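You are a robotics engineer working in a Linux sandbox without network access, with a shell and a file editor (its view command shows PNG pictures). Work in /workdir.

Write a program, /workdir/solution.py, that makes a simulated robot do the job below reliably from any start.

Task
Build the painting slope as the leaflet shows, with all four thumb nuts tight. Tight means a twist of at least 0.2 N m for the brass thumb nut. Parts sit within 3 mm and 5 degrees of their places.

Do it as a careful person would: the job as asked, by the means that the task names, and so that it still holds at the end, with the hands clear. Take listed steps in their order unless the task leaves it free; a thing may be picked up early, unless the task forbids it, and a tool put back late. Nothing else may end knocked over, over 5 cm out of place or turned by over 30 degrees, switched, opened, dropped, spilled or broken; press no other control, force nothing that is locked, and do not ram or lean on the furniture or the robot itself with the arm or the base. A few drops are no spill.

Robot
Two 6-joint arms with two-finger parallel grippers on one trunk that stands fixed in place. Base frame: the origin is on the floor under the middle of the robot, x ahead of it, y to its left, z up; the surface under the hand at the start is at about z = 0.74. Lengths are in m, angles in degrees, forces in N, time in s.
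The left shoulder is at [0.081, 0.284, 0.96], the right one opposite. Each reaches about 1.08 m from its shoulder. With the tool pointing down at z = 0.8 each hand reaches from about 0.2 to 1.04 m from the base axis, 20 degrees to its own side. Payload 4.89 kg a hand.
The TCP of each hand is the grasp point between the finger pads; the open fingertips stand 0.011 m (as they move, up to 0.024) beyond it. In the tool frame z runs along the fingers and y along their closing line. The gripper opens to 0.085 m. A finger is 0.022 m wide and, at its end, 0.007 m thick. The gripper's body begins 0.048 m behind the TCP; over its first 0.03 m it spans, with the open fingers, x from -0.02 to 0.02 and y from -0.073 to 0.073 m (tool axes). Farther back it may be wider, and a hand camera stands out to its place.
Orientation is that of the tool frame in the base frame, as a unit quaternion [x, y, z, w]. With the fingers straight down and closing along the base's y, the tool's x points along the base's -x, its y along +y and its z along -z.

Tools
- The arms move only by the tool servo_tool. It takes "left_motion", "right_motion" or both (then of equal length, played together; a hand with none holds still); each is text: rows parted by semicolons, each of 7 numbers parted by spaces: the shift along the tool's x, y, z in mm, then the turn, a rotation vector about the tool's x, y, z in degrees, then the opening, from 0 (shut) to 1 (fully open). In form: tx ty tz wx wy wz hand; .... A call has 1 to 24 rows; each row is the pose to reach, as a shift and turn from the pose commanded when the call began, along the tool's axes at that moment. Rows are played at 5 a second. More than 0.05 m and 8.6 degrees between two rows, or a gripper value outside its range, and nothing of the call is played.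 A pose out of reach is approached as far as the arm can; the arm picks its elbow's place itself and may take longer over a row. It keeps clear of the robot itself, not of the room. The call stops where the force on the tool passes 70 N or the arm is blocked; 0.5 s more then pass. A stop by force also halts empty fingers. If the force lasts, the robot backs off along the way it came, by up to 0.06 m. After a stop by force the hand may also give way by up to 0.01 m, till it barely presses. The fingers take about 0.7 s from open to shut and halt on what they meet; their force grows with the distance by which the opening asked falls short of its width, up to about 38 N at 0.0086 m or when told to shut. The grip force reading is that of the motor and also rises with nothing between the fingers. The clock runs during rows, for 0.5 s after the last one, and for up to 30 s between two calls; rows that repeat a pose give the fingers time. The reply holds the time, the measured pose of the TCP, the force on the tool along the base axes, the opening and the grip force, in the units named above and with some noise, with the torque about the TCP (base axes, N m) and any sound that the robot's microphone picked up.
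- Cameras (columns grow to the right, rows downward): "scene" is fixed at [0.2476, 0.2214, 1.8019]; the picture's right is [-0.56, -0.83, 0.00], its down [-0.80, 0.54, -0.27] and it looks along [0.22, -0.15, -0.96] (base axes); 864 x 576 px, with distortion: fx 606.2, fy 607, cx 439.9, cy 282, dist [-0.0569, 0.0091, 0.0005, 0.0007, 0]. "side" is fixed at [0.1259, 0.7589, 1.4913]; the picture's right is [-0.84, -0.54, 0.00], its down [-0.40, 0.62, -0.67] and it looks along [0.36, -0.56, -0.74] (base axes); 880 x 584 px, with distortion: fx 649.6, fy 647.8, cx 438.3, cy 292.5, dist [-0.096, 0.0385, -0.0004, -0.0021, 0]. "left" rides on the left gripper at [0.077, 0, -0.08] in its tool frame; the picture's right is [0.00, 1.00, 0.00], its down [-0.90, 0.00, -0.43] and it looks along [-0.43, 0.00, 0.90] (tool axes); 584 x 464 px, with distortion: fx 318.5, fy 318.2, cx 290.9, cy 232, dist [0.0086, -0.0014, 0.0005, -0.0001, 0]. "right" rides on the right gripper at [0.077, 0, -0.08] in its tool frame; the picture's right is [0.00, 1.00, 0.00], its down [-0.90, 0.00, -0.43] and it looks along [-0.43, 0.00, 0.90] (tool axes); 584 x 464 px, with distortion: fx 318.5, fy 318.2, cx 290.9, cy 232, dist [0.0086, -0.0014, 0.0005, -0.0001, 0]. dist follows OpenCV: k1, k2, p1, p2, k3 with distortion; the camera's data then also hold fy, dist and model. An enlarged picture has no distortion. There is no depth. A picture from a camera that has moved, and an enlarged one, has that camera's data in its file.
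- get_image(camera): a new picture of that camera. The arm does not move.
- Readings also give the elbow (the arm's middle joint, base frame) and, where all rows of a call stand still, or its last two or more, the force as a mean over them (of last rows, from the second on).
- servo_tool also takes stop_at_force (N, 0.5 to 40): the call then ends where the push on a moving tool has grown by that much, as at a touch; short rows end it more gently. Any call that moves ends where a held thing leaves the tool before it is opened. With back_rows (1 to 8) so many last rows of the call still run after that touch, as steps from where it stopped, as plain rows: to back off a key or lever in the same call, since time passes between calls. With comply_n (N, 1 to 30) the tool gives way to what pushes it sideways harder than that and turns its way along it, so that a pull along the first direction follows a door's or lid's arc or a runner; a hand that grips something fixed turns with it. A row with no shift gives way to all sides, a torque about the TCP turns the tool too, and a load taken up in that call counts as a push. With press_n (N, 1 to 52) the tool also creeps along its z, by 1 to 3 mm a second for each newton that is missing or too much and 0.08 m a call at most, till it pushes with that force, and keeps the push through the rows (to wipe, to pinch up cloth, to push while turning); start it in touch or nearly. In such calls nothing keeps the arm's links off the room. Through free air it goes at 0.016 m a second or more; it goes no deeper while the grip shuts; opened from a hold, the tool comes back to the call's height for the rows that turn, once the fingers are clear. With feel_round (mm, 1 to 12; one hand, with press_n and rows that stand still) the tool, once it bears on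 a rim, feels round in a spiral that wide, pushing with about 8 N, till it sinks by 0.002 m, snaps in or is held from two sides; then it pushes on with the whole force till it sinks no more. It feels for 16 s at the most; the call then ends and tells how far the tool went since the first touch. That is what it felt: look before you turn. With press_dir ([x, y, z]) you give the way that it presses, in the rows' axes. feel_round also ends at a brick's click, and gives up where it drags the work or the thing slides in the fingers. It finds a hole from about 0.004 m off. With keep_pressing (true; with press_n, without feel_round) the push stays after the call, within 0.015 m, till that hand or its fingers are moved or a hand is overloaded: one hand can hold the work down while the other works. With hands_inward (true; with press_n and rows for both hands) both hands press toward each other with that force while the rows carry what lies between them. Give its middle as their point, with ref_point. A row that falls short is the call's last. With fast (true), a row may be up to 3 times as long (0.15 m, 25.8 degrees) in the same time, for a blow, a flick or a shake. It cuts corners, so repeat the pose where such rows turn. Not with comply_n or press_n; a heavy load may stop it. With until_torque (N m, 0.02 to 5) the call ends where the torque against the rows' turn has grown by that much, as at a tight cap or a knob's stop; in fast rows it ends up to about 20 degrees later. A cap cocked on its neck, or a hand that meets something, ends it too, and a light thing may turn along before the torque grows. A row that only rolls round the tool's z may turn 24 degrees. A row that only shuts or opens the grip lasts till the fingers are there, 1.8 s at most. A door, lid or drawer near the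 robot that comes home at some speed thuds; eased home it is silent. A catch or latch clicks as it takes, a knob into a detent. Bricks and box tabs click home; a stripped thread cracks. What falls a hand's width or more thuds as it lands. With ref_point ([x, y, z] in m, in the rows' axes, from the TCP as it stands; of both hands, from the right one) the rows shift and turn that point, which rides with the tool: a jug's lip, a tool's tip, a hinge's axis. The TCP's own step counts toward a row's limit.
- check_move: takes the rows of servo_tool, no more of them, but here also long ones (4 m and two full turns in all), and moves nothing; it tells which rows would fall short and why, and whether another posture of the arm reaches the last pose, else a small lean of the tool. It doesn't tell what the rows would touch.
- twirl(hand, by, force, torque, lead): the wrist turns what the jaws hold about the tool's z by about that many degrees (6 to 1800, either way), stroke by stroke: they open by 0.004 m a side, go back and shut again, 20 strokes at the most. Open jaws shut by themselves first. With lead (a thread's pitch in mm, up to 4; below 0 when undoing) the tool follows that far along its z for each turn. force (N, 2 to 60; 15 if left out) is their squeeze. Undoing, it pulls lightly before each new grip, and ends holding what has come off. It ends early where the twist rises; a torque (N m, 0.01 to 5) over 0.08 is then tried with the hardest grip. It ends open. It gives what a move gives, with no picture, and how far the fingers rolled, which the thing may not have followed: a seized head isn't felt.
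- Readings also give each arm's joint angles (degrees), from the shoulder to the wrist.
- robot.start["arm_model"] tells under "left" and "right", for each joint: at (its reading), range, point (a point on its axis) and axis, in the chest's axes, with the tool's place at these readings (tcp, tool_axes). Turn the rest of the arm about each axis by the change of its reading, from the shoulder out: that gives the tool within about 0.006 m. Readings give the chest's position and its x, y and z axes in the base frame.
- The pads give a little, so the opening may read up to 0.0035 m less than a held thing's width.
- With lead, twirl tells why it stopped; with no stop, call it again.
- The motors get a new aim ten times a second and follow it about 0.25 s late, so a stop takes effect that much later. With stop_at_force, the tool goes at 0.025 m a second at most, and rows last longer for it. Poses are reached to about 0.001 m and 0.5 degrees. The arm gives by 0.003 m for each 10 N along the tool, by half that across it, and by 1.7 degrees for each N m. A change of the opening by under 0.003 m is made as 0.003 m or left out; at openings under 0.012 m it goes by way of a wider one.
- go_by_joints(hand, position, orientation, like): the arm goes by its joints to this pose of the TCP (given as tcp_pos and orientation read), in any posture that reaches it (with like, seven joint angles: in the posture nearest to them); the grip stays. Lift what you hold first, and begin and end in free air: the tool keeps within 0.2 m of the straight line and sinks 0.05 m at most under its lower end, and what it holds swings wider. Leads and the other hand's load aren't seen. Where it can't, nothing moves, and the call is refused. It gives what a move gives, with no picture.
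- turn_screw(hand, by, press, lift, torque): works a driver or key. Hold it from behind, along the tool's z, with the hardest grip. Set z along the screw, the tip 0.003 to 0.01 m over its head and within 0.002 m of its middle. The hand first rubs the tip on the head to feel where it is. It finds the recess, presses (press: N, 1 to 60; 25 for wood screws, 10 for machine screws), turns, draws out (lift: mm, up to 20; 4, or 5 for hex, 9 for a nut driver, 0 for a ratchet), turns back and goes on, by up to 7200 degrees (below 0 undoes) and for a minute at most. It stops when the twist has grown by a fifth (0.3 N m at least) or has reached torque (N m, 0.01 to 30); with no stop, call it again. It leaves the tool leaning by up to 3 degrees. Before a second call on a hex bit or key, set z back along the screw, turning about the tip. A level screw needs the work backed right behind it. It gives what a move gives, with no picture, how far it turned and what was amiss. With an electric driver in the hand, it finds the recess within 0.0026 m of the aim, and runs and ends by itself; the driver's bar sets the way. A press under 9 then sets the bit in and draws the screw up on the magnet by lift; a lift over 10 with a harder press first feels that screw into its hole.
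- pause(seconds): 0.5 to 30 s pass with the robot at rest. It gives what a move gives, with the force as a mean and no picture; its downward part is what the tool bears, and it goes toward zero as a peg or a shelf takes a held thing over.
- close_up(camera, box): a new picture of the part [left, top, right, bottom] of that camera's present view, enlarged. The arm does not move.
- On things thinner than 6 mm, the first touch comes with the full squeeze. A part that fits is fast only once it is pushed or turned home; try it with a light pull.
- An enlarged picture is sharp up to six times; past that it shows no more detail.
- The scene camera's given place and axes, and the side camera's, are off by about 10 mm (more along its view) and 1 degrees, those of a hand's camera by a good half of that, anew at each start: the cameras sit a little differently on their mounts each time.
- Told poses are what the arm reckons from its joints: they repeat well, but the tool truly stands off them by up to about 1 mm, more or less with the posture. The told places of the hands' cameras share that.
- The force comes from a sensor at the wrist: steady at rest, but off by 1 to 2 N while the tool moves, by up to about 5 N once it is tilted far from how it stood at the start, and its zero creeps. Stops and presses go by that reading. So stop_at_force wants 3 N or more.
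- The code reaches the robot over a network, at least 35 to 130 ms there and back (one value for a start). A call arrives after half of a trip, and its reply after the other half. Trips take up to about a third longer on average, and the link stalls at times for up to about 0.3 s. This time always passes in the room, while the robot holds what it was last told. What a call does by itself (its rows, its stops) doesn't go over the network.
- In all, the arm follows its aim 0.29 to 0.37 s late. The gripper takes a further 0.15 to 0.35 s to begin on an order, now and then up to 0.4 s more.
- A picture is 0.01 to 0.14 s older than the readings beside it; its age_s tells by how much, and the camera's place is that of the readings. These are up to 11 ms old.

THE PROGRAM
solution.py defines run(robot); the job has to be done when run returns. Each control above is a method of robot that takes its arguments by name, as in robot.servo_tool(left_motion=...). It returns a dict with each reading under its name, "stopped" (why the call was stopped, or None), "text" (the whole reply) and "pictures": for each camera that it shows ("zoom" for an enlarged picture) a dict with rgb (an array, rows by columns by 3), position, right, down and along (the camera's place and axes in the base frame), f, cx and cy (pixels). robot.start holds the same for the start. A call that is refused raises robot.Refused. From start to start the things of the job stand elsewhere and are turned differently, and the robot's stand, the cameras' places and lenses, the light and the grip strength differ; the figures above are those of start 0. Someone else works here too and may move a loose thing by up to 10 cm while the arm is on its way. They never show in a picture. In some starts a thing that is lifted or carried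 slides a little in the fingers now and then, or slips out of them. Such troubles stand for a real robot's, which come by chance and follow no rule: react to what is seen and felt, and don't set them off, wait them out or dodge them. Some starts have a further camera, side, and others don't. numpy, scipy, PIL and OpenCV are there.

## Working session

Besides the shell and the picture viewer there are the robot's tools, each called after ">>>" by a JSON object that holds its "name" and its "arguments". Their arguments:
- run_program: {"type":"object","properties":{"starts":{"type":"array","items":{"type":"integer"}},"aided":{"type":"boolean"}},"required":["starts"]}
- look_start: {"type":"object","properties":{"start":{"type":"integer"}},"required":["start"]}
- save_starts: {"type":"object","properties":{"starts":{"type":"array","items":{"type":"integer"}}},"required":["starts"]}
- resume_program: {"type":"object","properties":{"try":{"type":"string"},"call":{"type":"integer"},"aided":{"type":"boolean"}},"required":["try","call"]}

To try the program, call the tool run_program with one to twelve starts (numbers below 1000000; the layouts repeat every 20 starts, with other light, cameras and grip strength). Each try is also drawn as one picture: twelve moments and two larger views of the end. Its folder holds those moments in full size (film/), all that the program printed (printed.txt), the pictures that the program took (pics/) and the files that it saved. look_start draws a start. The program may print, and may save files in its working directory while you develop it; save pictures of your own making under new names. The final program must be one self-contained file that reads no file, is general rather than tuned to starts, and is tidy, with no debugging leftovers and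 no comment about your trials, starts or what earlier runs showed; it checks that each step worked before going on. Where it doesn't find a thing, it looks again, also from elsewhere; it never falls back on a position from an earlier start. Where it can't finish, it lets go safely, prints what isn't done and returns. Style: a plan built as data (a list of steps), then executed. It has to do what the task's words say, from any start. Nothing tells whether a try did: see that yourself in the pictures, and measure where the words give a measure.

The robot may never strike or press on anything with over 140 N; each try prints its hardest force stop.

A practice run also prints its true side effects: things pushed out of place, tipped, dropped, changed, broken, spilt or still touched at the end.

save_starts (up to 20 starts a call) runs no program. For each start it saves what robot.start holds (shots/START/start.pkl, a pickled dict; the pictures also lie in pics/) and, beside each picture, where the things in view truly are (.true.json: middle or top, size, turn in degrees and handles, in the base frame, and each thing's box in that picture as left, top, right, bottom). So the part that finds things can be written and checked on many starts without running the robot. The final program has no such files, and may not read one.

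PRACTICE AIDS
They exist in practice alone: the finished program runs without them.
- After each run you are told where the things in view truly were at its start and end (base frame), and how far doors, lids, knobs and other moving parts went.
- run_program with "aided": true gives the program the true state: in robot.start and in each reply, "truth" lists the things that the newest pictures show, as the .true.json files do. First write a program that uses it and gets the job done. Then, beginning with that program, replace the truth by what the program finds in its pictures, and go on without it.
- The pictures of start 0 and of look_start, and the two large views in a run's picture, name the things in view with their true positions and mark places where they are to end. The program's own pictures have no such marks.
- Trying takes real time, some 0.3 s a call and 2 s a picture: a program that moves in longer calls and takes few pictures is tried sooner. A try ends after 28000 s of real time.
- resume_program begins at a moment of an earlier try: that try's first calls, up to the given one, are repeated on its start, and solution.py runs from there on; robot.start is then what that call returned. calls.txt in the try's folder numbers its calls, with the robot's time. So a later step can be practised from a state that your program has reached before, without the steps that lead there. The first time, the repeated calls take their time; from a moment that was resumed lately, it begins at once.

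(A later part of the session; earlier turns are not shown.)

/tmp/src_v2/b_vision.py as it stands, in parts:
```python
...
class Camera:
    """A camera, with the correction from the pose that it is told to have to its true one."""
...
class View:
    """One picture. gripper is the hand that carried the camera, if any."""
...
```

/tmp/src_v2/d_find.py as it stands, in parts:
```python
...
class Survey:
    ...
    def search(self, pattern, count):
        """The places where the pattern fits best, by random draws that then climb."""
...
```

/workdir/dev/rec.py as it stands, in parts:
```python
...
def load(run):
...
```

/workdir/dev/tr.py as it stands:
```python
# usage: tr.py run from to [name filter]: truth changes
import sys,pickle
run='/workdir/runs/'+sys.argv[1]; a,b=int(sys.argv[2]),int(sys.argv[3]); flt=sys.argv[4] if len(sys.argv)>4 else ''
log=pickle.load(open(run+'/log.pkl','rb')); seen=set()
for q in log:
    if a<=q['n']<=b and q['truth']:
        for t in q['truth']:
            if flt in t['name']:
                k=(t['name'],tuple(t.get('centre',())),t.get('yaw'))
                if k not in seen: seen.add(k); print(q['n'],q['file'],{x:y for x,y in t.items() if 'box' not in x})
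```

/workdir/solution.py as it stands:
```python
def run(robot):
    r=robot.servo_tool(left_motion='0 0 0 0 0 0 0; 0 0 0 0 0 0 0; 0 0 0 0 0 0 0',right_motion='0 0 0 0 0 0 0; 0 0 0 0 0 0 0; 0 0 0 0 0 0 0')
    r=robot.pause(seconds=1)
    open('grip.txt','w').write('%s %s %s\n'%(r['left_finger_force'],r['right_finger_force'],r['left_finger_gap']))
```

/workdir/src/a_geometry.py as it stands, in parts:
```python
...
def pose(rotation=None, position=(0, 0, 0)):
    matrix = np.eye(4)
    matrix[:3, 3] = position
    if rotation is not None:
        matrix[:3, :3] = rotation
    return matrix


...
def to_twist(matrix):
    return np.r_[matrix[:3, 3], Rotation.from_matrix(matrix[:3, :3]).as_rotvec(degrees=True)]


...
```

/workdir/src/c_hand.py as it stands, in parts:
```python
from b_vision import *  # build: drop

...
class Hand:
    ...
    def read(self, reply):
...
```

```bash
cd /workdir && for s in 1 2 7 18; do echo start $s; grep -h twirl runs/015_start$s/calls.log | sed -E 's/\{.*\} p/ p/' | cut -c1-330; done; python dev/tr.py 015_start13 330 420 nut | cut -c1-260 | head -20
```

```text
start 1
692 1480s(115.7) twirl ['left']  p[594.0, 147.0, 840.0] F[0.5, 0.5, 0.0] T[-0.11, 0.09, 0.04] g38.5 fingers rolled: 1110.0 | strokes: 7
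695 1624s(139.7) twirl ['left']  p[594.4, 145.3, 835.3] F[0.7, 0.8, -0.4] T[-0.16, 0.13, 0.02] g38.5 STOP the twist at the wrist rose to the torque asked for fingers rolled: 1053.0 | strokes: 8
826 1996s(78.7) twirl ['left']  p[766.6, 203.7, 838.2] F[-0.6, 0.9, 0.6] T[-0.17, -0.1, 0.01] g38.5 fingers rolled: 1100.0 | strokes: 7
829 2099s(99.5) twirl ['left']  p[764.4, 202.3, 837.6] F[-0.3, 1.5, 0.2] T[-0.27, -0.04, 0.01] g39.2 STOP the twist at the wrist rose to the torque asked for fingers rolled: 1053.0 | strokes: 8
922 2374s(99.5) twirl ['right']  p[645.9, -10.3, 864.9] F[2.3, -0.1, -1.5] T[0.01, 0.29, -0.02] g38.8 fingers rolled: 1080.0 | strokes: 7
925 2484s(105.2) twirl ['right']  p[645.7, -9.7, 858.9] F[2.1, -0.2, -1.4] T[0.03, 0.26, -0.03] g38.8 fingers rolled: 1080.0 | strokes: 7
928 2506s(19.4) twirl ['right']  p[646.2, -8.6, 862.0] F[2.5, -0.1, -1.1] T[0.01, 0.29, -0.04] g39.2 STOP the twist at the wrist rose to the torque asked for fingers rolled: 28.0 | strokes: 2
988 2712s(84.5) twirl ['left']  p[816.3, 47.1, 861.2] F[-0.8, 0.4, 0.5] T[-0.1, -0.1, -0.02] g38.8 fingers rolled: 1120.0 | strokes: 7
991 2808s(92.2) twirl ['left']  p[816.3, 47.0, 859.5] F[-1.0, 0.2, 0.2] T[-0.07, -0.11, -0.01] g38.5 STOP the twist at the wrist rose to the torque asked for fingers rolled: 1038.0 | strokes: 8
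start 2
360 742s(78.8) twirl ['right']  p[583.2, -134.2, 838.3] F[0.2, -0.6, -0.2] T[0.06, 0.04, 0.01] g38.7 fingers rolled: 1080.0 | strokes: 7
363 832s(86.1) twirl ['right']  p[582.8, -135.5, 832.4] F[0.1, -0.3, -0.1] T[0.04, 0.02, 0.01] g39.6 fingers rolled: 1080.0 | strokes: 7
366 898s(61.7) twirl ['right']  p[582.8, -135.0, 835.4] F[0.5, -0.6, 0.1] T[0.07, 0.07, 0.02] g39.6 STOP the twist at the wrist rose to the torque asked for fingers rolled: 333.0 | strokes: 5
393 1046s(81.5) twirl ['right']  p[583.9, 46.5, 838.7] F[0.6, -0.4, -0.5] T[0.04, 0.08, 0.03] g38.4 fingers rolled: 1070.0 | strokes: 7
396 1133s(83.1) twirl ['right']  p[583.2, 45.6, 833.7] F[0.3, -0.3, -0.2] T[0.04, 0.04, 0.01] g38.7 fingers rolled: 1070.0 | strokes: 7
399 1180s(43.2) twirl ['right']  p[582.9, 46.3, 836.5] F[0.5, -0.8, -0.1] T[0.1, 0.06, 0.02] g39.6 STOP the twist at the wrist rose to the torque asked for fingers rolled: 92.0 | strokes: 4
424 1353s(97.3) twirl ['right']  p[746.3, -134.9, 859.0] F[0.9, -0.6, -0.3] T[0.08, 0.13, 0.02] g38.0 fingers rolled: 1080.0 | strokes: 7
427 1482s(123.6) twirl ['right']  p[746.5, -135.0, 859.3] F[0.5, -0.6, -0.4] T[0.06, 0.06, 0.03] g38.4 fingers rolled: 1080.0 | strokes: 7
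430 1593s(105.7) twirl ['right']  p[745.8, -135.7, 860.7] F[0.9, -0.4, -0.7] T[0.05, 0.13, 0.04] g38.4 STOP the twist at the wrist rose to the torque asked for fingers rolled: 451.0 | strokes: 8
456 1750s(77.2) twirl ['right']  p[748.0, 43.7, 862.7] F[0.5, -0.5, -0.5] T[0.06, 0.07, 0.03] g38.4 fingers rolled: 1070.0 | strokes: 7
459 1836s(81.0) twirl ['right']  p[748.6, 44.7, 859.4] F[0.5, -0.5, -0.6] T[0.04, 0.07, 0.02] g38.7 fingers rolled: 1070.0 | strokes: 7
462 1909s(69.5) twirl ['right']  p[748.7, 44.1, 860.8] F[0.5, -0.7, -0.4] T[0.09, 0.08, 0.04] g39.6 fingers rolled: 654.0 | strokes: 6
464 1997s(87.1) twirl ['right']  p[748.8, 43.9, 860.4] F[0.1, -0.5, -0.6] T[0.06, 0.02, 0.04] g38.7 STOP the twist at the wrist rose to the torque asked for fingers rolled: 794.0 | strokes: 9
start 7
322 718s(80.9) twirl ['right']  p[679.3, -113.2, 838.6] F[-0.6, 0.7, 0.4] T[-0.07, -0.08, 0.0] g38.7 fingers rolled: 1080.0 | strokes: 7
325 811s(89.3) twirl ['right']  p[677.6, -113.1, 834.8] F[-0.2, 0.5, 0.4] T[-0.04, -0.01, 0.01] g38.7 fingers rolled: 1080.0 | strokes: 7
328 836s(21.5) twirl ['right']  p[677.3, -112.0, 836.2] F[-0.1, 0.4, 1.0] T[-0.03, 0.0, 0.0] g39.3 STOP the twist at the wrist rose to the torque asked for fingers rolled: 29.0 | strokes: 2
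358 971s(76.0) twirl ['right']  p[666.9, 66.8, 838.9] F[-0.5, 0.5, 0.8] T[-0.04, -0.04, 0.0] g38.7 fingers rolled: 1070.0 | strokes: 7
361 1065s(90.0) twirl ['right']  p[666.8, 68.2, 833.5] F[0.1, 0.6, 0.9] T[-0.05, 0.03, -0.01] g38.5 fingers rolled: 1070.0 | strokes: 7
364 1104s(35.6) twirl ['right']  p[667.3, 67.6, 835.9] F[0.0, 0.3, 1.0] T[-0.01, 0.01, -0.02] g38.5 STOP the twist at the wrist rose to the torque asked for fingers rolled: 171.0 | strokes: 4
389 1285s(102.7) twirl ['right']  p[840.2, -104.8, 854.9] F[-0.7, 0.3, 1.3] T[0.02, -0.08, 0.0] g39.3 fingers rolled: 1090.0 | strokes: 7
392 1393s(103.2) twirl ['right']  p[840.7, -104.3, 855.6] F[-0.4, 0.7, 1.3] T[-0.04, -0.05, 0.0] g38.5 fingers rolled: 1090.0 | strokes: 7
395 1425s(26.8) twirl ['right']  p[841.6, -103.7, 857.0] F[-0.2, 0.2, 1.0] T[0.02, 0.01, -0.02] g38.5 STOP the twist at the wrist rose to the torque asked for fingers rolled: 8.0 | strokes: 2
437 1668s(118.4) twirl ['left']  p[840.5, 73.1, 859.5] F[1.1, 0.5, 0.0] T[-0.08, 0.16, -0.01] g38.5 fingers rolled: 1110.0 | strokes: 7
440 1774s(99.8) twirl ['left']  p[841.4, 73.8, 855.3] F[0.5, 0.7, 0.4] T[-0.11, 0.06, -0.01] g38.5 STOP the twist at the wrist rose to the torque asked for fingers rolled: 1055.0 | strokes: 8
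start 18
423 885s(83.8) twirl ['right']  p[582.9, -135.1, 840.3] F[0.3, -0.2, 0.2] T[0.03, 0.04, 0.0] g38.7 fingers rolled: 1080.0 | strokes: 7
426 971s(81.7) twirl ['right']  p[583.5, -135.4, 834.7] F[-0.1, -0.6, 0.3] T[0.07, -0.03, -0.01] g38.7 fingers rolled: 1080.0 | strokes: 7
429 995s(20.1) twirl ['right']  p[583.1, -134.7, 836.3] F[0.0, -0.4, -0.1] T[0.04, 0.01, -0.02] g39.2 STOP the twist at the wrist rose to the torque asked for fingers rolled: 29.0 | strokes: 2
456 1126s(80.1) twirl ['right']  p[584.6, 46.2, 843.1] F[-0.3, -0.2, 0.2] T[0.0, -0.04, -0.01] g38.7 fingers rolled: 1060.0 | strokes: 7
459 1234s(104.4) twirl ['right']  p[583.9, 45.7, 833.9] F[0.1, -0.2, 0.4] T[0.0, 0.01, 0.0] g38.4 fingers rolled: 1070.0 | strokes: 7
462 1269s(30.7) twirl ['right']  p[583.1, 45.6, 836.4] F[-0.2, -0.4, -0.1] T[0.05, -0.03, -0.02] g38.4 STOP the twist at the wrist rose to the torque asked for fingers rolled: 102.0 | strokes: 3
537 1569s(137.4) twirl ['right']  p[747.0, -134.7, 866.6] F[0.4, -0.2, 0.2] T[0.01, 0.06, 0.0] g38.4 fingers rolled: 1080.0 | strokes: 7
540 1688s(113.5) twirl ['right']  p[747.4, -134.9, 860.3] F[0.4, -0.4, -0.1] T[0.05, 0.04, -0.03] g38.4 fingers rolled: 1080.0 | strokes: 7
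543 1713s(20.3) twirl ['right']  p[747.4, -134.5, 862.1] F[0.3, -0.4, -0.2] T[0.04, 0.03, -0.01] g38.4 STOP the twist at the wrist rose to the torque asked for fingers rolled: 8.0 | strokes: 2
637 1973s(86.1) twirl ['left']  p[747.3, 45.2, 865.9] F[0.6, 0.1, -0.1] T[-0.02, 0.05, -0.01] g38.7 fingers rolled: 1110.0 | strokes: 7
640 2076s(99.2) twirl ['left']  p[746.9, 45.2, 860.4] F[0.6, 0.6, -0.1] T[-0.07, 0.09, -0.02] g39.2 STOP the twist at the wrist rose to the torque asked for fingers rolled: 1052.0 | strokes: 8
330 pics/330_right.png {'name': 'brass thumb nut', 'centre': [0.45, -0.38, 0.756], 'size': [0.026, 0.026, 0.014], 'yaw': 90.0, 'tilt': 0, 'foot_top_z': [0.749, 0.763]}
330 pics/330_right.png {'name': 'brass thumb nut', 'centre': [0.678, -0.429, 0.749], 'size': [0.026, 0.026, 0.014], 'yaw': 19.0, 'tilt': 18, 'foot_top_z': [0.737, 0.761]}
330 pics/330_right.png {'name': 'brass thumb nut', 'centre': [0.568, -0.394, 0.756], 'size': [0.026, 0.026, 0.014], 'yaw': -62.0, 'tilt': 0, 'foot_top_z': [0.749, 0.763]}
330 pics/330_right.png {'name': 'brass thumb nut', 'centre': [0.694, -0.37, 0.756], 'size': [0.026, 0.026, 0.014], 'yaw': 69.0, 'tilt': 0, 'foot_top_z': [0.749, 0.763]}
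338 pics/338_right.png {'name': 'brass thumb nut', 'centre': [0.451, -0.379, 0.781], 'size': [0.026, 0.026, 0.014], 'yaw': 90.0, 'tilt': 0, 'foot_top_z': [0.774, 0.788]}
340 pics/340_right.png {'name': 'brass thumb nut', 'centre': [0.547, -0.01, 0.851], 'size': [0.026, 0.026, 0.014], 'yaw': 140.0, 'tilt': 2, 'foot_top_z': [0.844, 0.859]}
342 pics/342_right.png {'name': 'brass thumb nut', 'centre': [0.548, -0.011, 0.831], 'size': [0.026, 0.026, 0.014], 'yaw': 141.0, 'tilt': 2, 'foot_top_z': [0.824, 0.839]}
344 pics/344_right.png {'name': 'brass thumb nut', 'centre': [0.548, -0.011, 0.831], 'size': [0.026, 0.026, 0.014], 'yaw': 140.0, 'tilt': 2, 'foot_top_z': [0.823, 0.838]}
346 pics/346_right.png {'name': 'brass thumb nut', 'centre': [0.547, -0.011, 0.831], 'size': [0.026, 0.026, 0.014], 'yaw': 140.0, 'tilt': 2, 'foot_top_z': [0.824, 0.838]}
372 pics/372_left.png {'name': 'brass thumb nut', 'centre': [0.547, -0.01, 0.814], 'size': [0.026, 0.026, 0.014], 'yaw': 112.0, 'tilt': 0, 'foot_top_z': [0.807, 0.821]}
372 pics/372_left.png {'name': 'brass thumb nut', 'centre': [0.678, -0.43, 0.749], 'size': [0.026, 0.026, 0.014], 'yaw': 20.0, 'tilt': 18, 'foot_top_z': [0.737, 0.761]}
```

```bash
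cd /workdir && cat > dev/build.py <<'E'
# joins src/*.py into one file, without the lines marked for dropping
import glob,re,sys
out=''
for f in sorted(glob.glob('/workdir/src/[a-z]_*.py')):
    t=''.join(l for l in open(f) if '# build: drop' not in l)
    out+=('\n\n' if out else '')+t.strip('\n')+'\n'
out=re.sub(r'\n{4,}','\n\n\n',out)
open(sys.argv[1] if len(sys.argv)>1 else '/workdir/solution.py','w').write(out)
compile(out,'solution.py','exec')
print(len(out.split('\n')),'lines; long:',[(i+1,len(l)) for i,l in enumerate(out.split('\n')) if len(l)>120])
E
python dev/build.py /tmp/sol_test.py; cat runs/016_start13/printed.txt | cut -c1-220 | head -80
```

```text
1828 lines; long: [(797, 123), (813, 122), (816, 121), (818, 130), (958, 126), (1214, 122), (1382, 122), (1442, 121), (1454, 122), (1495, 127), (1593, 122), (1623, 124), (1728, 125)]
    [('slope base', [0.659, -0.057, 0.758], 20.0), ('brass thumb', [0.546, -0.011, 0.814], 121.0), ('brass thumb', [0.678, -0.43, 0.749], 20.0)]
(0, 0.45) {} 975.9 [0.5461, -0.0116, 0.8358] [0.4, -0.6, -0.9] [0.11, 0.06, 0.01] 0.0391 0.1 146.3 None
(0, 0) {} 977.6 [0.5461, -0.0116, 0.8359] [0.8, -0.2, -1.0] [0.1, 0.12, 0.01] 0.0259 22.6 146.3 None
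(10, 0) {} 978.7 [0.546, -0.0116, 0.8359] [0.2, -0.4, -1.0] [0.07, 0.07, 0.06] 0.0257 22.3 156.2 None
(10, 0) {} 979.9 [0.5459, -0.0116, 0.8359] [0.1, 0.1, -0.9] [0.01, 0.05, 0.23] 0.0252 22.1 165.9 None
(10, 0) {} 981.0 [0.546, -0.012, 0.8361] [-1.1, 1.5, -1.2] [0.21, 0.04, 0.16] 0.0259 22.4 175.0 None
(10, 0) {} 981.9 [0.546, -0.0122, 0.8364] [-0.8, 1.5, -1.1] [0.14, 0.12, 0.14] 0.0259 23.2 175.2 None
(10, 0) {} 982.8 [0.5462, -0.0124, 0.8365] [-3.7, 3.6, 1.0] [0.14, 0.15, 0.08] 0.0259 22.2 175.2 None
(10, 0) {} 983.8 [0.5463, -0.0125, 0.8366] [-3.6, 3.5, 0.8] [0.15, 0.15, 0.13] 0.0259 22.8 175.3 None
    [('slope base', [0.659, -0.057, 0.758], 20.0), ('brass thumb', [0.547, -0.012, 0.815], 120.0), ('brass thumb', [0.678, -0.43, 0.749], 20.0)]
(0, 0.45) {} 985.8 [0.5462, -0.0124, 0.8366] [0.4, -0.5, -1.4] [0.09, 0.07, 0.0] 0.0379 0.1 175.4 None
(-60, 0.45) {} 987.1 [0.5482, -0.0148, 0.8353] [0.3, 0.1, -0.1] [0.0, 0.06, -0.01] 0.0379 0.1 115.4 None
(0, 0) {} 988.8 [0.5473, -0.0147, 0.8352] [-2.3, 0.7, -0.1] [-0.08, 0.12, 0.0] 0.0259 22.9 115.4 None
(60, 0) {'until_torque': 0.2} 990.7 [0.5469, -0.0145, 0.8356] [0.1, 0.2, -0.7] [0.05, 0.13, -0.11] 0.0252 23.0 134.2 stopped in row 5 (right hand): the torque grew by the amount asked; the commanded pose is now the measu
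    [('slope base', [0.659, -0.057, 0.758], 20.0), ('brass thumb', [0.547, -0.012, 0.815], 120.0), ('brass thumb', [0.678, -0.43, 0.749], 20.0)]
(0, 0.45) {} 992.3 [0.5468, -0.0145, 0.8356] [0.9, -0.5, -0.7] [0.08, 0.14, -0.01] 0.0384 0.1 133.5 None
(-30, 0.45) {} 993.7 [0.5468, -0.0144, 0.8356] [-0.1, 0.1, -0.6] [-0.01, -0.01, 0.0] 0.0384 0.1 103.6 None
(0, 0) {} 995.2 [0.5471, -0.0143, 0.8357] [1.2, 0.7, 0.1] [-0.04, -0.01, 0.0] 0.0252 22.6 103.6 None
(60, 0) {'until_torque': 0.3} 998.7 [0.5459, -0.014, 0.836] [-2.4, 1.7, 0.5] [0.03, 0.19, 0.17] 0.0252 22.9 163.4 None
    [('slope base', [0.659, -0.057, 0.758], 20.0), ('brass thumb', [0.548, -0.012, 0.815], 120.0), ('brass thumb', [0.678, -0.43, 0.749], 20.0)]
(0, 0.45) {} 1000.3 [0.5467, -0.0146, 0.8358] [-0.3, 0.0, -1.3] [0.02, -0.03, 0.01] 0.0384 0.1 163.5 None
(-30, 0.45) {} 1001.6 [0.5471, -0.0147, 0.836] [1.2, -0.6, -0.5] [0.1, 0.19, 0.01] 0.0384 0.0 133.6 None
(0, 0) {} 1003.2 [0.5466, -0.0146, 0.8361] [-1.2, -0.2, -0.6] [0.11, 0.11, 0.0] 0.0252 22.8 133.6 None
(60, 0) {'until_torque': 0.4} 1006.3 [0.5462, -0.0141, 0.8369] [-4.2, 4.3, 2.2] [0.19, 0.21, 0.16] 0.0259 22.5 174.9 None
    [('slope base', [0.66, -0.057, 0.758], 20.0), ('brass thumb', [0.548, -0.012, 0.816], 119.0), ('brass thumb', [0.678, -0.43, 0.749], 20.0)]
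(0, 0.45) {} 1008.5 [0.5462, -0.014, 0.837] [0.8, -0.5, -0.3] [0.09, 0.12, 0.01] 0.0379 0.0 175.0 None
(-30, 0.45) {} 1009.8 [0.5473, -0.0162, 0.8358] [0.5, -0.1, -1.7] [0.02, 0.09, 0.01] 0.0379 0.1 145.3 None
(0, 0) {} 1011.4 [0.5464, -0.0156, 0.8359] [-2.3, 0.9, -0.1] [0.07, 0.1, 0.0] 0.0259 22.9 145.3 None
(60, 0) {'until_torque': 0.5} 1013.7 [0.5461, -0.0151, 0.8363] [-6.5, 5.2, 1.8] [0.02, 0.16, 0.16] 0.0259 22.7 174.7 None
    [('slope base', [0.66, -0.058, 0.758], 20.0), ('brass thumb', [0.549, -0.013, 0.816], 119.0), ('brass thumb', [0.678, -0.43, 0.749], 20.0)]
(0, 0.45) {} 1015.9 [0.546, -0.0151, 0.8363] [0.5, 0.5, -0.9] [-0.06, 0.09, -0.01] 0.0379 0.1 174.7 None
(-30, 0.45) {} 1017.2 [0.5484, -0.017, 0.8359] [0.4, -0.2, -1.4] [0.04, 0.09, 0.0] 0.0379 0.0 145.3 None
006]
right_ft_force: [-0.5, -0.6, -1.0]
right_mean force: [-0.49, -0.56, -0.96]
right_torque: [0.1, -0.06, 0.01]
right_finger_gap: 0.0391
right_finger_force: 0.1
right_joint angles: [27.5, 30.7, 0.0, 98.4, 129.0, 89.2, 85.8]
right_elbow: [0.2489, -0.3141, 1.3249]
chest position: [-0.0, -0.0001, 0.9599]
chest axes: [[1.0, 0.0, 0.0], [0.0, 1.0, 0.0], [0.0, 0.0, 1.0]]
fingers rolled: 300.0
strokes: 3
    [('slope base', [0.66, -0.058, 0.758], 20.0), ('brass thumb', [0.547, -0.012, 0.814], 118.0), ('brass thumb', [0.678, -0.43, 0.749], 20.0)]
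```

```bash
cd /workdir && cat > /tmp/cam.py <<'E'
import sys,pickle,glob; sys.path[:0]=['/workdir/src']
from f_build import *
for s in range(20):
    st=pickle.load(open('/workdir/shots/%d/start.pkl'%s,'rb'))
    o=[]
    for side in('left','right'):
        P=pose(Rotation.from_quat(st[side+'_orientation']).as_matrix(),np.array(st[side+'_tcp_pos'])*1000)
        v=View(Camera(side),st['pictures'][side])
        o.append(to_twist(inv(P@CAMERA_IN_TOOL)@v.told)); o.append(round(v.focal[0],1))
    print(s,*o, st['left_finger_force'])
E
python /tmp/cam.py
```

```text
0 [ 0.08 -0.07 -0.65  0.03  0.08 -0.05] 318.5 [ 0.69  0.08 -0.25  0.01  0.   -0.01] 318.5 0.2
1 [-0.65  0.35 -0.5   0.04 -0.04 -0.01] 318.5 [-0.04 -0.57 -0.1  -0.02 -0.09  0.01] 318.5 0.0
2 [-0.14 -0.01 -0.83 -0.02 -0.03  0.08] 318.5 [ 0.25 -0.36 -0.4  -0.07 -0.06  0.05] 318.5 0.1
3 [ 0.51  0.52 -0.7   0.08 -0.12 -0.01] 318.5 [ 0.6   0.37  0.4   0.08 -0.06 -0.02] 318.5 0.0
4 [ 0.71  0.26 -0.54  0.    0.07  0.1 ] 318.5 [0.23 0.44 0.15 0.03 0.13 0.08] 318.5 0.1
5 [-0.35  0.26 -0.32  0.05 -0.09  0.03] 318.5 [ 0.   -0.27 -0.35  0.06 -0.07  0.01] 318.5 0.1
6 [-0.55  0.27 -0.48 -0.04 -0.02  0.08] 318.5 [-0.1  -0.37 -0.4  -0.03 -0.05  0.11] 318.5 0.0
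7 [-0.2   0.49 -0.32  0.06  0.    0.  ] 318.5 [-0.73 -0.22 -0.15  0.02  0.09  0.11] 318.5 0.0
8 [-0.3   0.2  -0.74 -0.01 -0.04  0.01] 318.5 [ 0.2  -0.41 -0.31 -0.04  0.01  0.05] 318.5 0.1
9 [-0.21  0.49 -0.32 -0.    0.01 -0.07] 318.5 [-0.3   0.41  0.53  0.03 -0.02 -0.07] 318.5 0.0
10 [ 0.6   0.13 -0.27  0.03 -0.02 -0.03] 318.5 [ 0.6   0.42  0.37 -0.05 -0.05 -0.07] 318.5 0.1
11 [-0.5   0.35 -0.5   0.05 -0.02  0.02] 318.5 [-0.6  -0.58 -0.17  0.02  0.02  0.  ] 318.5 0.1
12 [ 0.3   0.31 -0.41  0.05  0.02  0.05] 318.5 [0.1  0.76 0.25 0.02 0.04 0.07] 318.5 0.0
13 [-0.45  0.21 -0.45  0.03 -0.08  0.01] 318.5 [-0.1  -0.36 -0.17  0.07 -0.05  0.02] 318.5 0.0
14 [ 0.35  0.3  -0.63  0.   -0.06  0.07] 318.5 [ 0.45  0.84  0.23  0.07 -0.08  0.11] 318.5 0.0
15 [ 0.1  -0.21  3.    0.08  0.07  0.01] 318.5 [ 0.8   0.21 -0.29  0.16  0.07 -0.01] 318.5 0.1
16 [-0.3  -0.1  -0.49  0.09 -0.02  0.02] 318.5 [ 0.1  -0.   -0.22  0.08 -0.02  0.01] 318.5 0.1
17 [-0.15  0.62 -0.37  0.03 -0.14  0.05] 318.5 [-0.7   0.13 -0.05  0.07 -0.05  0.01] 318.5 0.0
18 [-0.5   0.43 -0.3   0.06 -0.01 -0.01] 318.5 [-0.39 -0.22  0.    0.01 -0.06 -0.01] 318.5 0.0
19 [-0.5  -0.19 -0.76  0.05  0.01 -0.1 ] 318.5 [ 0.4  -0.51 -0.42  0.07  0.   -0.06] 318.5 0.0
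```

```bash
cd /workdir && cat > /tmp/cam2.py <<'E'
import sys,pickle,glob,re; sys.path[:0]=['/workdir/src','/workdir/dev']
from f_build import *
for run in sorted(glob.glob('/workdir/runs/015*')+glob.glob('/workdir/runs/013*')):
    log=pickle.load(open(run+'/log.pkl','rb'))
    pos={}
    cur={}
    for l in open(run+'/calls.log'):
        n=int(l.split()[0]); m=re.search(r"\['(left|right)'\].* p\[(.*?)\]",l)
        if m: cur[m.group(1)]=np.array(eval(m.group(2)))
        pos[n]=dict(cur)
    for side in('left','right'):
        A=[];b=[]
        for q in log:
            if q['cam']==side and side in pos[q['n']]:
                axes=np.c_[q['right'],q['down'],q['along']]; T=pose(Rotation.from_matrix(axes).as_matrix(),np.array(q['position'])*1000)@inv(CAMERA_IN_TOOL)
                A.append(np.c_[np.eye(3),T[:3,:3]]); b.append(T[:3,3]-pos[q['n']][side])
        if len(A)<5: continue
        A=np.concatenate(A); b=np.concatenate(b); x=np.linalg.solve(A.T@A+np.eye(6)*1e-3,A.T@b)
        print(run[14:],side,len(b)//3,'world',x[:3],'tool',x[3:],'rms',(A@x-b).std().round(2))
E
python /tmp/cam2.py
```

```text
013_start0 left 191 world [-0.39  0.15  0.58] tool [0.   0.04 0.06] rms 0.16
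013_start0 right 92 world [0.05 0.62 0.06] tool [ 0.02 -0.    0.04] rms 0.15
013_start1 left 139 world [-0.17 -0.43  0.38] tool [-0.02 -0.05  0.05] rms 0.16
013_start1 right 82 world [-0.48 -0.05  0.08] tool [-0.04 -0.1   0.11] rms 0.14
013_start15 left 21 world [-0.63  0.27  0.31] tool [-1.7   0.03  3.29] rms 0.18
013_start15 right 16 world [-0.26  0.57  0.12] tool [-0.04  0.12  0.16] rms 0.13
013_start16 left 141 world [-0.49 -0.2   0.46] tool [-0.01 -0.08  0.11] rms 0.16
013_start16 right 69 world [-0.49  0.36  0.06] tool [-0.05 -0.08  0.13] rms 0.16
013_start2 left 130 world [-0.33 -0.52  0.7 ] tool [-0.01 -0.03  0.09] rms 0.16
013_start2 right 116 world [-0.58  0.16  0.07] tool [0.02 0.01 0.03] rms 0.16
013_start7 left 145 world [ 0.3  -0.37  0.6 ] tool [-0.02  0.    0.17] rms 0.15
013_start7 right 102 world [-0.25 -0.5   0.07] tool [ 0.03 -0.02  0.08] rms 0.15
015_start1 left 236 world [-0.17 -0.44  0.43] tool [-0.03 -0.07  0.09] rms 0.15
015_start1 right 132 world [-0.45 -0.12  0.05] tool [-0.   -0.02  0.09] rms 0.16
015_start13 left 95 world [-0.03 -0.43  0.43] tool [ 0.03 -0.09  0.11] rms 0.16
015_start13 right 139 world [-0.52 -0.29 -0.01] tool [-0.01 -0.01  0.07] rms 0.15
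015_start15 left 80 world [-0.59  0.27  0.53] tool [-1.68  0.02  3.52] rms 0.15
015_start15 right 69 world [-0.23  0.65  0.05] tool [-0.03  0.05  0.14] rms 0.15
015_start18 left 131 world [ 0.27 -0.57  0.56] tool [-0.03  0.08  0.07] rms 0.16
015_start18 right 139 world [-0.35 -0.52  0.04] tool [-0.02  0.03  0.03] rms 0.16
015_start2 left 69 world [-0.37 -0.46  0.85] tool [-0.03 -0.06  0.27] rms 0.17
015_start2 right 104 world [-0.59  0.16  0.04] tool [ 0.01 -0.01  0.  ] rms 0.16
015_start3 left 157 world [-0.36  0.46  0.63] tool [-0.02 -0.09  0.04] rms 0.16
015_start3 right 98 world [0.33 0.51 0.17] tool [-0.03 -0.03  0.21] rms 0.15
015_start7 left 83 world [ 0.31 -0.45  0.45] tool [0.02 0.03 0.02] rms 0.15
015_start7 right 80 world [-0.29 -0.48  0.2 ] tool [-0.03 -0.06  0.22] rms 0.14
```

```bash
cd /workdir && sed -i "s/msg+=' p%s F%s T%s g%.1f'%(\(.*\),r\[h+'_finger_gap'\]\*1000)/msg+=' p%s F%s T%s g%.1f\/%.0fN'%(\1,r[h+'_finger_gap']*1000,r[h+'_finger_force'])/" dev/rec.py && grep -n "g%.1f" dev/rec.py && cat > solution.py <<'E'
import numpy as np
def run(robot):
    def mv(a,g,n=None,**kw):
        n=n or int(max(1,np.ceil(abs(a)/20)))
        rows=['0 0 0 0 0 %.2f %.2f'%(a*(i+1)/n,g) for i in range(n)]
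        r=robot.servo_tool(right_motion='; '.join(rows+rows[-1:]*2),**kw)
        print(a,g,kw,r['right_ft_force'],r['right_torque'][2],r['right_finger_gap'],r['right_finger_force'],r['right_joint angles'][-1],(r['stopped'] or '')[:60]); return r
    def see():
        r=robot.get_image(camera='right')
        print('    ',[(t['name'][:6],t['centre'],t['yaw']) for t in r['truth'] if ('nut' in t['name'] and t['centre'][2]>.8) or 'base' in t['name']])
    mv(-100,.45); see(); mv(0,0)
    for i in range(14): mv(-3,0); i%2 and see()
    for i in range(30): mv(3,0); i%2 and see()
    mv(0,.45); see(); mv(-90,.45); mv(0,0)
    print('fast'); mv(72,0,n=3); mv(0,.45); see(); mv(-72,.45); mv(0,0)
    print('faster'); mv(72,0,n=3,fast=True); mv(0,.45); see(); mv(-72,.45); mv(0,0)
    print('fastest'); mv(140,0,n=2,fast=True); mv(0,.45); see()
E
```

```text
20:                if h+'_tcp_pos' in r: msg+=' p%s F%s T%s g%.1f/%.0fN'%(np.round(np.array(r[h+'_tcp_pos'])*1000,1).tolist(),r[h+'_ft_force'],r[h+'_torque'],r[h+'_finger_gap']*1000,r[h+'_finger_force'])
```

>>> {"name": "resume_program", "arguments": {"try": "015_start13", "call": 354, "aided": true}}

```text
start 13: the program crashed; ended at 1059 s after 84 calls; force stops 0; side effects: sl nut00 is still touched; picture: runs/018_start13/film.png
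truly, at the start (base frame, m): slope base middle [0.659, -0.057, 0.758], turned 20.0 degrees; sloping cheek middle [0.6, -0.22, 0.793], turned -90.0 degrees; sloping cheek middle [0.6, -0.275, 0.793], turned -90.0 degrees; notched tie bar middle [0.6, -0.325, 0.761], turned 0.0 degrees; beech slat middle [0.59, 0.118, 0.753], turned 0.0 degrees; beech slat middle [0.664, 0.359, 0.744], turned -179.0 degrees; beech slat middle [0.498, 0.2, 0.753], turned -5.0 degrees; beech slat middle [0.59, 0.265, 0.753], turned 0.0 degrees; beech slat middle [0.59, 0.314, 0.753], turned 0.0 degrees; thick ledge middle [0.465, -0.045, 0.761], turned -90.0 degrees; thin rail middle [0.412, -0.045, 0.755], turned -90.0 degrees; brass thumb nut middle [0.45, -0.38, 0.756], turned 90.0 degrees; brass thumb nut middle [0.678, -0.429, 0.749], turned 19.0 degrees; brass thumb nut middle [0.568, -0.394, 0.756], turned -62.0 degrees; brass thumb nut middle [0.694, -0.37, 0.756], turned 69.0 degrees; grey drawing board middle [0.56, -0.04, 0.748], turned -90.0 degrees
truly, at the end (base frame, m): slope base middle [0.659, -0.057, 0.758], turned 20.0 degrees; sloping cheek middle [0.574, -0.088, 0.8], turned -160.0 degrees; sloping cheek middle [0.744, -0.026, 0.8], turned -160.0 degrees; notched tie bar middle [0.663, -0.069, 0.789], turned 20.0 degrees; beech slat middle [0.649, -0.031, 0.798], turned 20.0 degrees; beech slat middle [0.64, -0.006, 0.791], turned -160.0 degrees; beech slat middle [0.676, -0.105, 0.819], turned 20.0 degrees; beech slat middle [0.658, -0.056, 0.805], turned 20.0 degrees; beech slat middle [0.667, -0.08, 0.812], turned 20.0 degrees; thick ledge middle [0.631, 0.02, 0.795], turned -160.0 degrees; thin rail middle [0.686, -0.134, 0.825], turned -160.0 degrees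; brass thumb nut middle [0.546, -0.011, 0.814], turned 119.0 degrees; brass thumb nut middle [0.678, -0.43, 0.749], turned 20.0 degrees; brass thumb nut middle [0.568, -0.394, 0.756], turned -62.0 degrees; brass thumb nut middle [0.694, -0.37, 0.756], turned 69.0 degrees; grey drawing board middle [0.56, -0.04, 0.748], turned -90.0 degrees
, -0.8] 0.0 0.0257 22.8 67.1 
3 0 {} [1.0, 0.5, -0.7] 0.07 0.0252 22.9 70.2 
     [('slope ', [0.659, -0.057, 0.758], 20.0), ('brass ', [0.546, -0.011, 0.814], 121.0)]
3 0 {} [0.4, 0.0, -0.4] 0.15 0.0252 23.0 73.1 
3 0 {} [0.8, 0.4, -1.0] 0.18 0.0252 23.1 75.8 
     [('slope ', [0.659, -0.057, 0.758], 20.0), ('brass ', [0.546, -0.011, 0.814], 121.0)]
3 0 {} [1.3, 2.6, -1.3] 0.19 0.0257 23.0 79.0 
3 0 {} [0.3, 0.0, -1.1] 0.16 0.0257 23.3 81.8 
     [('slope ', [0.659, -0.057, 0.758], 20.0), ('brass ', [0.546, -0.011, 0.814], 120.0)]
3 0 {} [0.6, 0.1, -0.3] 0.13 0.0259 22.8 84.9 
3 0 {} [0.2, 0.0, -0.9] 0.13 0.0259 22.6 88.0 
     [('slope ', [0.659, -0.057, 0.758], 20.0), ('brass ', [0.546, -0.011, 0.814], 120.0)]
3 0 {} [1.0, 0.8, -0.5] 0.11 0.0259 22.9 91.0 
3 0 {} [0.7, 0.3, -1.6] 0.07 0.0257 23.3 94.0 
     [('slope ', [0.659, -0.057, 0.758], 20.0), ('brass ', [0.546, -0.011, 0.814], 120.0)]
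0 0.45 {} [0.5, 0.0, -1.6] 0.0 0.0379 0.1 94.6 
     [('slope ', [0.659, -0.057, 0.758], 20.0), ('brass ', [0.546, -0.011, 0.814], 120.0)]
-90 0.45 {} [0.0, 0.0, -0.7] 0.0 0.0379 0.1 4.6 
0 0 {} [0.3, -1.4, 0.7] 0.01 0.0257 22.5 4.6 
fast
72 0 {} [-0.6, 0.3, 0.7] 0.19 0.0252 22.9 76.0 
0 0.45 {} [0.6, 0.0, -0.5] 0.0 0.0384 0.2 76.5 
     [('slope ', [0.659, -0.057, 0.758], 20.0), ('brass ', [0.546, -0.011, 0.814], 119.0)]
-72 0.45 {} [0.0, 0.6, -0.5] 0.01 0.0384 0.0 4.4 
0 0 {} [1.1, -0.8, -0.3] 0.0 0.0257 22.7 4.4 
faster
72 0 {'fast': True} [1.5, 0.3, -0.3] 0.15 0.0252 22.5 76.0 
0 0.45 {} [1.4, 0.2, -0.3] 0.0 0.0384 0.1 76.5 
     [('slope ', [0.659, -0.057, 0.758], 20.0), ('brass ', [0.546, -0.011, 0.814], 119.0)]
-72 0.45 {} [0.5, -0.1, -1.1] 0.0 0.0384 0.0 4.5 
0 0 {} [0.7, -0.7, -1.2] -0.01 0.0259 22.6 4.5 
fastest
Traceback (most recent call last):
  File "solution.py", line 17, in run
    print('fastest'); mv(140,0,n=2,fast=True); mv(0,.45); see()
                      ~~^^^^^^^^^^^^^^^^^^^^^
  File "solution.py", line 6, in mv
    r=robot.servo_tool(right_motion='; '.join(rows+rows[-1:]*2),**kw)
Refused: row 1 steps farther than a row can; nothing moved
```

```bash
cd /workdir && sed -E "s/\[\('slope ', [^)]*\), //" runs/018_start13/printed.txt | head -75 | cut -c1-110
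```

```text
-100 0.45 {} [0.5, -0.3, -0.4] 0.0 0.0391 0.0 46.4 
     ('brass ', [0.546, -0.011, 0.814], 121.0)]
0 0 {} [0.2, 0.2, -0.4] 0.01 0.0257 22.8 46.4 
-3 0 {} [0.0, 0.2, -0.1] -0.07 0.0252 22.6 43.4 
-3 0 {} [-0.1, -1.3, -1.6] -0.12 0.0252 22.6 40.6 
     ('brass ', [0.546, -0.011, 0.814], 121.0)]
-3 0 {} [1.0, -0.2, -0.9] -0.17 0.0257 23.2 37.5 
-3 0 {} [0.1, 0.0, -1.2] -0.13 0.0257 22.7 34.6 
     ('brass ', [0.546, -0.011, 0.814], 122.0)]
-3 0 {} [0.2, 0.7, -0.6] -0.15 0.0257 22.7 31.4 
-3 0 {} [0.1, 0.6, -1.2] -0.12 0.0259 22.8 28.5 
     ('brass ', [0.546, -0.011, 0.814], 123.0)]
-3 0 {} [0.0, -0.8, -0.5] -0.09 0.0259 22.5 25.6 
-3 0 {} [0.8, 0.4, -0.8] -0.08 0.0259 22.6 22.7 
     ('brass ', [0.546, -0.011, 0.814], 124.0)]
-3 0 {} [0.5, -0.4, -1.2] -0.09 0.0259 22.9 19.4 
-3 0 {} [0.4, -0.3, -0.5] -0.04 0.0257 22.8 16.3 
     ('brass ', [0.546, -0.011, 0.814], 124.0)]
-3 0 {} [0.4, 0.0, -1.2] 0.0 0.0257 22.9 13.5 
-3 0 {} [0.3, 0.9, -1.0] -0.06 0.0252 22.7 10.4 
     ('brass ', [0.546, -0.011, 0.814], 124.0)]
-3 0 {} [0.0, 0.1, -0.2] -0.11 0.0252 23.3 7.4 
-3 0 {} [0.3, 0.6, -0.5] -0.11 0.0252 23.2 4.5 
     ('brass ', [0.546, -0.011, 0.814], 126.0)]
3 0 {} [0.6, -0.1, -0.6] 0.1 0.0252 22.1 7.0 
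3 0 {} [1.0, 0.1, -0.8] 0.16 0.0252 22.6 9.9 
     ('brass ', [0.546, -0.011, 0.814], 125.0)]
3 0 {} [0.0, 0.2, -1.0] 0.18 0.0257 22.9 12.7 
3 0 {} [0.0, -0.3, -0.1] 0.17 0.0257 22.6 16.0 
     ('brass ', [0.546, -0.011, 0.814], 124.0)]
3 0 {} [0.2, -0.6, -0.7] 0.13 0.0259 22.5 18.8 
3 0 {} [0.8, -0.6, -0.4] 0.13 0.0259 23.0 21.9 
     ('brass ', [0.546, -0.011, 0.814], 123.0)]
3 0 {} [0.3, 0.3, -0.9] 0.11 0.0259 23.2 25.0 
3 0 {} [0.7, 0.0, -0.2] 0.09 0.0259 23.1 28.1 
     ('brass ', [0.546, -0.011, 0.814], 123.0)]
3 0 {} [1.2, 0.9, -0.9] 0.07 0.0257 22.9 31.2 
3 0 {} [0.3, 0.1, -0.5] 0.04 0.0257 22.6 34.2 
     ('brass ', [0.546, -0.011, 0.814], 123.0)]
3 0 {} [-0.2, 0.2, -0.5] 0.04 0.0252 22.6 37.3 
3 0 {} [0.6, 0.0, -0.7] 0.12 0.0252 22.5 40.1 
     ('brass ', [0.546, -0.011, 0.814], 123.0)]
3 0 {} [0.1, 0.8, -1.0] 0.16 0.0252 22.7 42.9 
3 0 {} [0.6, -0.2, -0.1] 0.19 0.0257 23.4 45.9 
     ('brass ', [0.546, -0.011, 0.814], 122.0)]
3 0 {} [0.1, 0.0, -1.2] 0.16 0.0257 23.0 48.8 
3 0 {} [0.3, 0.1, -0.7] 0.15 0.0259 22.6 52.2 
     ('brass ', [0.546, -0.011, 0.814], 122.0)]
3 0 {} [0.7, 0.4, -0.7] 0.12 0.0259 22.0 55.0 
3 0 {} [0.1, 0.7, -0.6] 0.09 0.0259 22.8 58.1 
     ('brass ', [0.546, -0.011, 0.814], 121.0)]
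3 0 {} [0.6, -0.3, -0.9] 0.1 0.0259 22.4 60.9 
3 0 {} [0.6, 0.0, -0.7] 0.07 0.0257 22.6 64.0 
     ('brass ', [0.546, -0.011, 0.814], 121.0)]
3 0 {} [-0.4, 0.5, -0.8] 0.0 0.0257 22.8 67.1 
3 0 {} [1.0, 0.5, -0.7] 0.07 0.0252 22.9 70.2 
     ('brass ', [0.546, -0.011, 0.814], 121.0)]
3 0 {} [0.4, 0.0, -0.4] 0.15 0.0252 23.0 73.1 
3 0 {} [0.8, 0.4, -1.0] 0.18 0.0252 23.1 75.8 
     ('brass ', [0.546, -0.011, 0.814], 121.0)]
3 0 {} [1.3, 2.6, -1.3] 0.19 0.0257 23.0 79.0 
3 0 {} [0.3, 0.0, -1.1] 0.16 0.0257 23.3 81.8 
     ('brass ', [0.546, -0.011, 0.814], 120.0)]
3 0 {} [0.6, 0.1, -0.3] 0.13 0.0259 22.8 84.9 
3 0 {} [0.2, 0.0, -0.9] 0.13 0.0259 22.6 88.0 
     ('brass ', [0.546, -0.011, 0.814], 120.0)]
3 0 {} [1.0, 0.8, -0.5] 0.11 0.0259 22.9 91.0 
3 0 {} [0.7, 0.3, -1.6] 0.07 0.0257 23.3 94.0 
     ('brass ', [0.546, -0.011, 0.814], 120.0)]
0 0.45 {} [0.5, 0.0, -1.6] 0.0 0.0379 0.1 94.6 
     ('brass ', [0.546, -0.011, 0.814], 120.0)]
-90 0.45 {} [0.0, 0.0, -0.7] 0.0 0.0379 0.1 4.6 
0 0 {} [0.3, -1.4, 0.7] 0.01 0.0257 22.5 4.6 
fast
72 0 {} [-0.6, 0.3, 0.7] 0.19 0.0252 22.9 76.0 
```

```bash
cd /workdir && cat > solution.py <<'E'
import numpy as np
def run(robot):
    def mv(a,g,n=None,show=False,rep=2,**kw):
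        n=n or int(max(1,np.ceil(abs(a)/20)))
        rows=['0 0 0 0 0 %.2f %.2f'%(a*(i+1)/n,g) for i in range(n)]
        r=robot.servo_tool(right_motion='; '.join(rows+rows[-1:]*rep),**kw)
        if show: print(a,kw,'T',r['right_torque'][2],r['right_finger_gap'],'j',r['right_joint angles'][-1],(r['stopped'] or '')[:20],end=' ')
        return r
    def see():
        r=robot.get_image(camera='right')
        print('yaw',[t['yaw'] for t in r['truth'] if ('nut' in t['name'] and t['centre'][2]>.8)])
    mv(0,0); y=0
    for i in range(9): mv(-30,0,n=4,show=True); see()
    print('tighten')
    for i in range(60): mv(3,0,show=True,rep=0); see() if i%2 else print()
E
```

```text
(no output)
```

>>> {"name": "resume_program", "arguments": {"try": "015_start13", "call": 354, "aided": true}}

```text
start 13: the program ran to its end; ended at 1052 s after 109 calls; force stops 0; side effects: sl nut00 is still touched; picture: runs/019_start13/film.png
truly, at the start (base frame, m): slope base middle [0.659, -0.057, 0.758], turned 20.0 degrees; sloping cheek middle [0.6, -0.22, 0.793], turned -90.0 degrees; sloping cheek middle [0.6, -0.275, 0.793], turned -90.0 degrees; notched tie bar middle [0.6, -0.325, 0.761], turned 0.0 degrees; beech slat middle [0.59, 0.118, 0.753], turned 0.0 degrees; beech slat middle [0.664, 0.359, 0.744], turned -179.0 degrees; beech slat middle [0.498, 0.2, 0.753], turned -5.0 degrees; beech slat middle [0.59, 0.265, 0.753], turned 0.0 degrees; beech slat middle [0.59, 0.314, 0.753], turned 0.0 degrees; thick ledge middle [0.465, -0.045, 0.761], turned -90.0 degrees; thin rail middle [0.412, -0.045, 0.755], turned -90.0 degrees; brass thumb nut middle [0.45, -0.38, 0.756], turned 90.0 degrees; brass thumb nut middle [0.678, -0.429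, 0.749], turned 19.0 degrees; brass thumb nut middle [0.568, -0.394, 0.756], turned -62.0 degrees; brass thumb nut middle [0.694, -0.37, 0.756], turned 69.0 degrees; grey drawing board middle [0.56, -0.04, 0.748], turned -90.0 degrees
truly, at the end (base frame, m): slope base middle [0.659, -0.057, 0.758], turned 20.0 degrees; sloping cheek middle [0.574, -0.088, 0.8], turned -160.0 degrees; sloping cheek middle [0.744, -0.026, 0.8], turned -160.0 degrees; notched tie bar middle [0.663, -0.07, 0.789], turned 20.0 degrees; beech slat middle [0.649, -0.031, 0.798], turned 20.0 degrees; beech slat middle [0.64, -0.006, 0.791], turned -160.0 degrees; beech slat middle [0.676, -0.105, 0.819], turned 20.0 degrees; beech slat middle [0.658, -0.056, 0.805], turned 20.0 degrees; beech slat middle [0.667, -0.08, 0.812], turned 20.0 degrees; thick ledge middle [0.63, 0.02, 0.795], turned -160.0 degrees; thin rail middle [0.687, -0.134, 0.825], turned -160.0 degrees; brass thumb nut middle [0.546, -0.011, 0.814], turned 165.0 degrees; brass thumb nut middle [0.678, -0.43, 0.749], turned 20.0 degrees; brass thumb nut middle [0.568, -0.394, 0.756], turned -62.0 degrees; brass thumb nut middle [0.694, -0.37, 0.756], turned 69.0 degrees; grey drawing board middle [0.56, -0.04, 0.748], turned -90.0 degrees
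-30 {} T -0.07 0.0259 j 116.4  yaw [121.0]
-30 {} T -0.05 0.0252 j 86.5  yaw [134.0]
-30 {} T 0.0 0.0252 j 56.4  yaw [164.0]
-30 {} T 0.01 0.0252 j 26.5  yaw [-166.0]
-30 {} T -0.01 0.0252 j -3.6  yaw [-136.0]
-30 {} T 0.0 0.0252 j -33.5  yaw [-106.0]
-30 {} T -0.01 0.0252 j -63.7  yaw [-76.0]
-30 {} T -0.02 0.0252 j -93.6  yaw [-46.0]
-30 {} T -0.02 0.0252 j -123.7  yaw [-16.0]
tighten
3 {} T 0.03 0.0252 j -121.0  
3 {} T 0.03 0.0252 j -118.0  yaw [-21.0]
3 {} T 0.01 0.0252 j -115.0  
3 {} T 0.04 0.0252 j -111.9  yaw [-27.0]
3 {} T 0.03 0.0252 j -108.9  
3 {} T 0.03 0.0252 j -105.8  yaw [-33.0]
3 {} T 0.02 0.0252 j -102.7  
3 {} T 0.03 0.0252 j -99.7  yaw [-39.0]
3 {} T 0.04 0.0252 j -96.6  
3 {} T 0.03 0.0252 j -93.8  yaw [-45.0]
3 {} T 0.03 0.0252 j -90.8  
3 {} T 0.02 0.0252 j -87.5  yaw [-51.0]
3 {} T 0.02 0.0252 j -84.7  
3 {} T 0.03 0.0252 j -81.7  yaw [-57.0]
3 {} T 0.02 0.0252 j -78.7  
3 {} T 0.03 0.0252 j -75.7  yaw [-63.0]
3 {} T 0.02 0.0252 j -72.6  
3 {} T 0.02 0.0252 j -69.8  yaw [-69.0]
3 {} T 0.03 0.0252 j -66.7  
3 {} T 0.02 0.0252 j -63.5  yaw [-75.0]
3 {} T 0.03 0.0252 j -60.8  
3 {} T 0.02 0.0252 j -57.7  yaw [-81.0]
3 {} T 0.02 0.0252 j -54.8  
3 {} T 0.03 0.0252 j -51.6  yaw [-87.0]
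3 {} T 0.02 0.0252 j -48.6  
3 {} T 0.03 0.0252 j -45.8  yaw [-93.0]
3 {} T 0.02 0.0252 j -42.8  
3 {} T 0.03 0.0252 j -39.6  yaw [-99.0]
3 {} T 0.03 0.0252 j -36.9  
3 {} T 0.03 0.0252 j -33.8  yaw [-105.0]
3 {} T 0.03 0.0252 j -30.6  
3 {} T 0.02 0.0252 j -27.6  yaw [-111.0]
3 {} T 0.02 0.0252 j -24.9  
3 {} T 0.02 0.0252 j -21.8  yaw [-117.0]
3 {} T 0.03 0.0252 j -18.8  
3 {} T 0.03 0.0252 j -15.7  yaw [-123.0]
3 {} T 0.02 0.0252 j -12.7  
3 {} T 0.03 0.0252 j -10.0  yaw [-129.0]
3 {} T 0.02 0.0252 j -6.9  
3 {} T 0.03 0.0252 j -3.6  yaw [-135.0]
3 {} T 0.03 0.0252 j -0.7  
3 {} T 0.02 0.0252 j 2.1  yaw [-141.0]
3 {} T 0.03 0.0252 j 5.1  
3 {} T 0.03 0.0252 j 8.4  yaw [-147.0]
3 {} T 0.03 0.0252 j 11.4  
3 {} T 0.03 0.0252 j 14.5  yaw [-153.0]
3 {} T 0.03 0.0252 j 17.1  
3 {} T 0.02 0.0252 j 20.2  yaw [-159.0]
3 {} T 0.02 0.0252 j 23.4  
3 {} T 0.03 0.0252 j 26.4  yaw [-165.0]
3 {} T 0.03 0.0252 j 29.5  
3 {} T 0.03 0.0252 j 32.2  yaw [-171.0]
3 {} T 0.03 0.0252 j 35.2  
3 {} T 0.02 0.0252 j 38.3  yaw [-177.0]
3 {} T 0.04 0.0252 j 41.5  
3 {} T 0.03 0.0252 j 44.2  yaw [177.0]
3 {} T 0.04 0.0252 j 47.3  
3 {} T 0.03 0.0252 j 50.6  yaw [171.0]
3 {} T 0.03 0.0252 j 53.3  
3 {} T 0.03 0.0252 j 56.5  yaw [165.0]
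```

```bash
cd /workdir && python - <<'E'
s=open('solution.py').read()
s=s.replace("for i in range(9): mv(-30,0,n=4,show=True); see()","mv(-75,0,n=8); see()").replace("for i in range(60): mv(3,0,show=True,rep=0); see() if i%2 else print()","for i in range(34): mv(2,0,show=True,rep=0); see()\n    for i in range(3): mv(0,.45); mv(-60,.45); mv(0,0); mv(60,0,n=6,show=True); see()")
open('solution.py','w').write(s)
E
```

```text
(no output)
```

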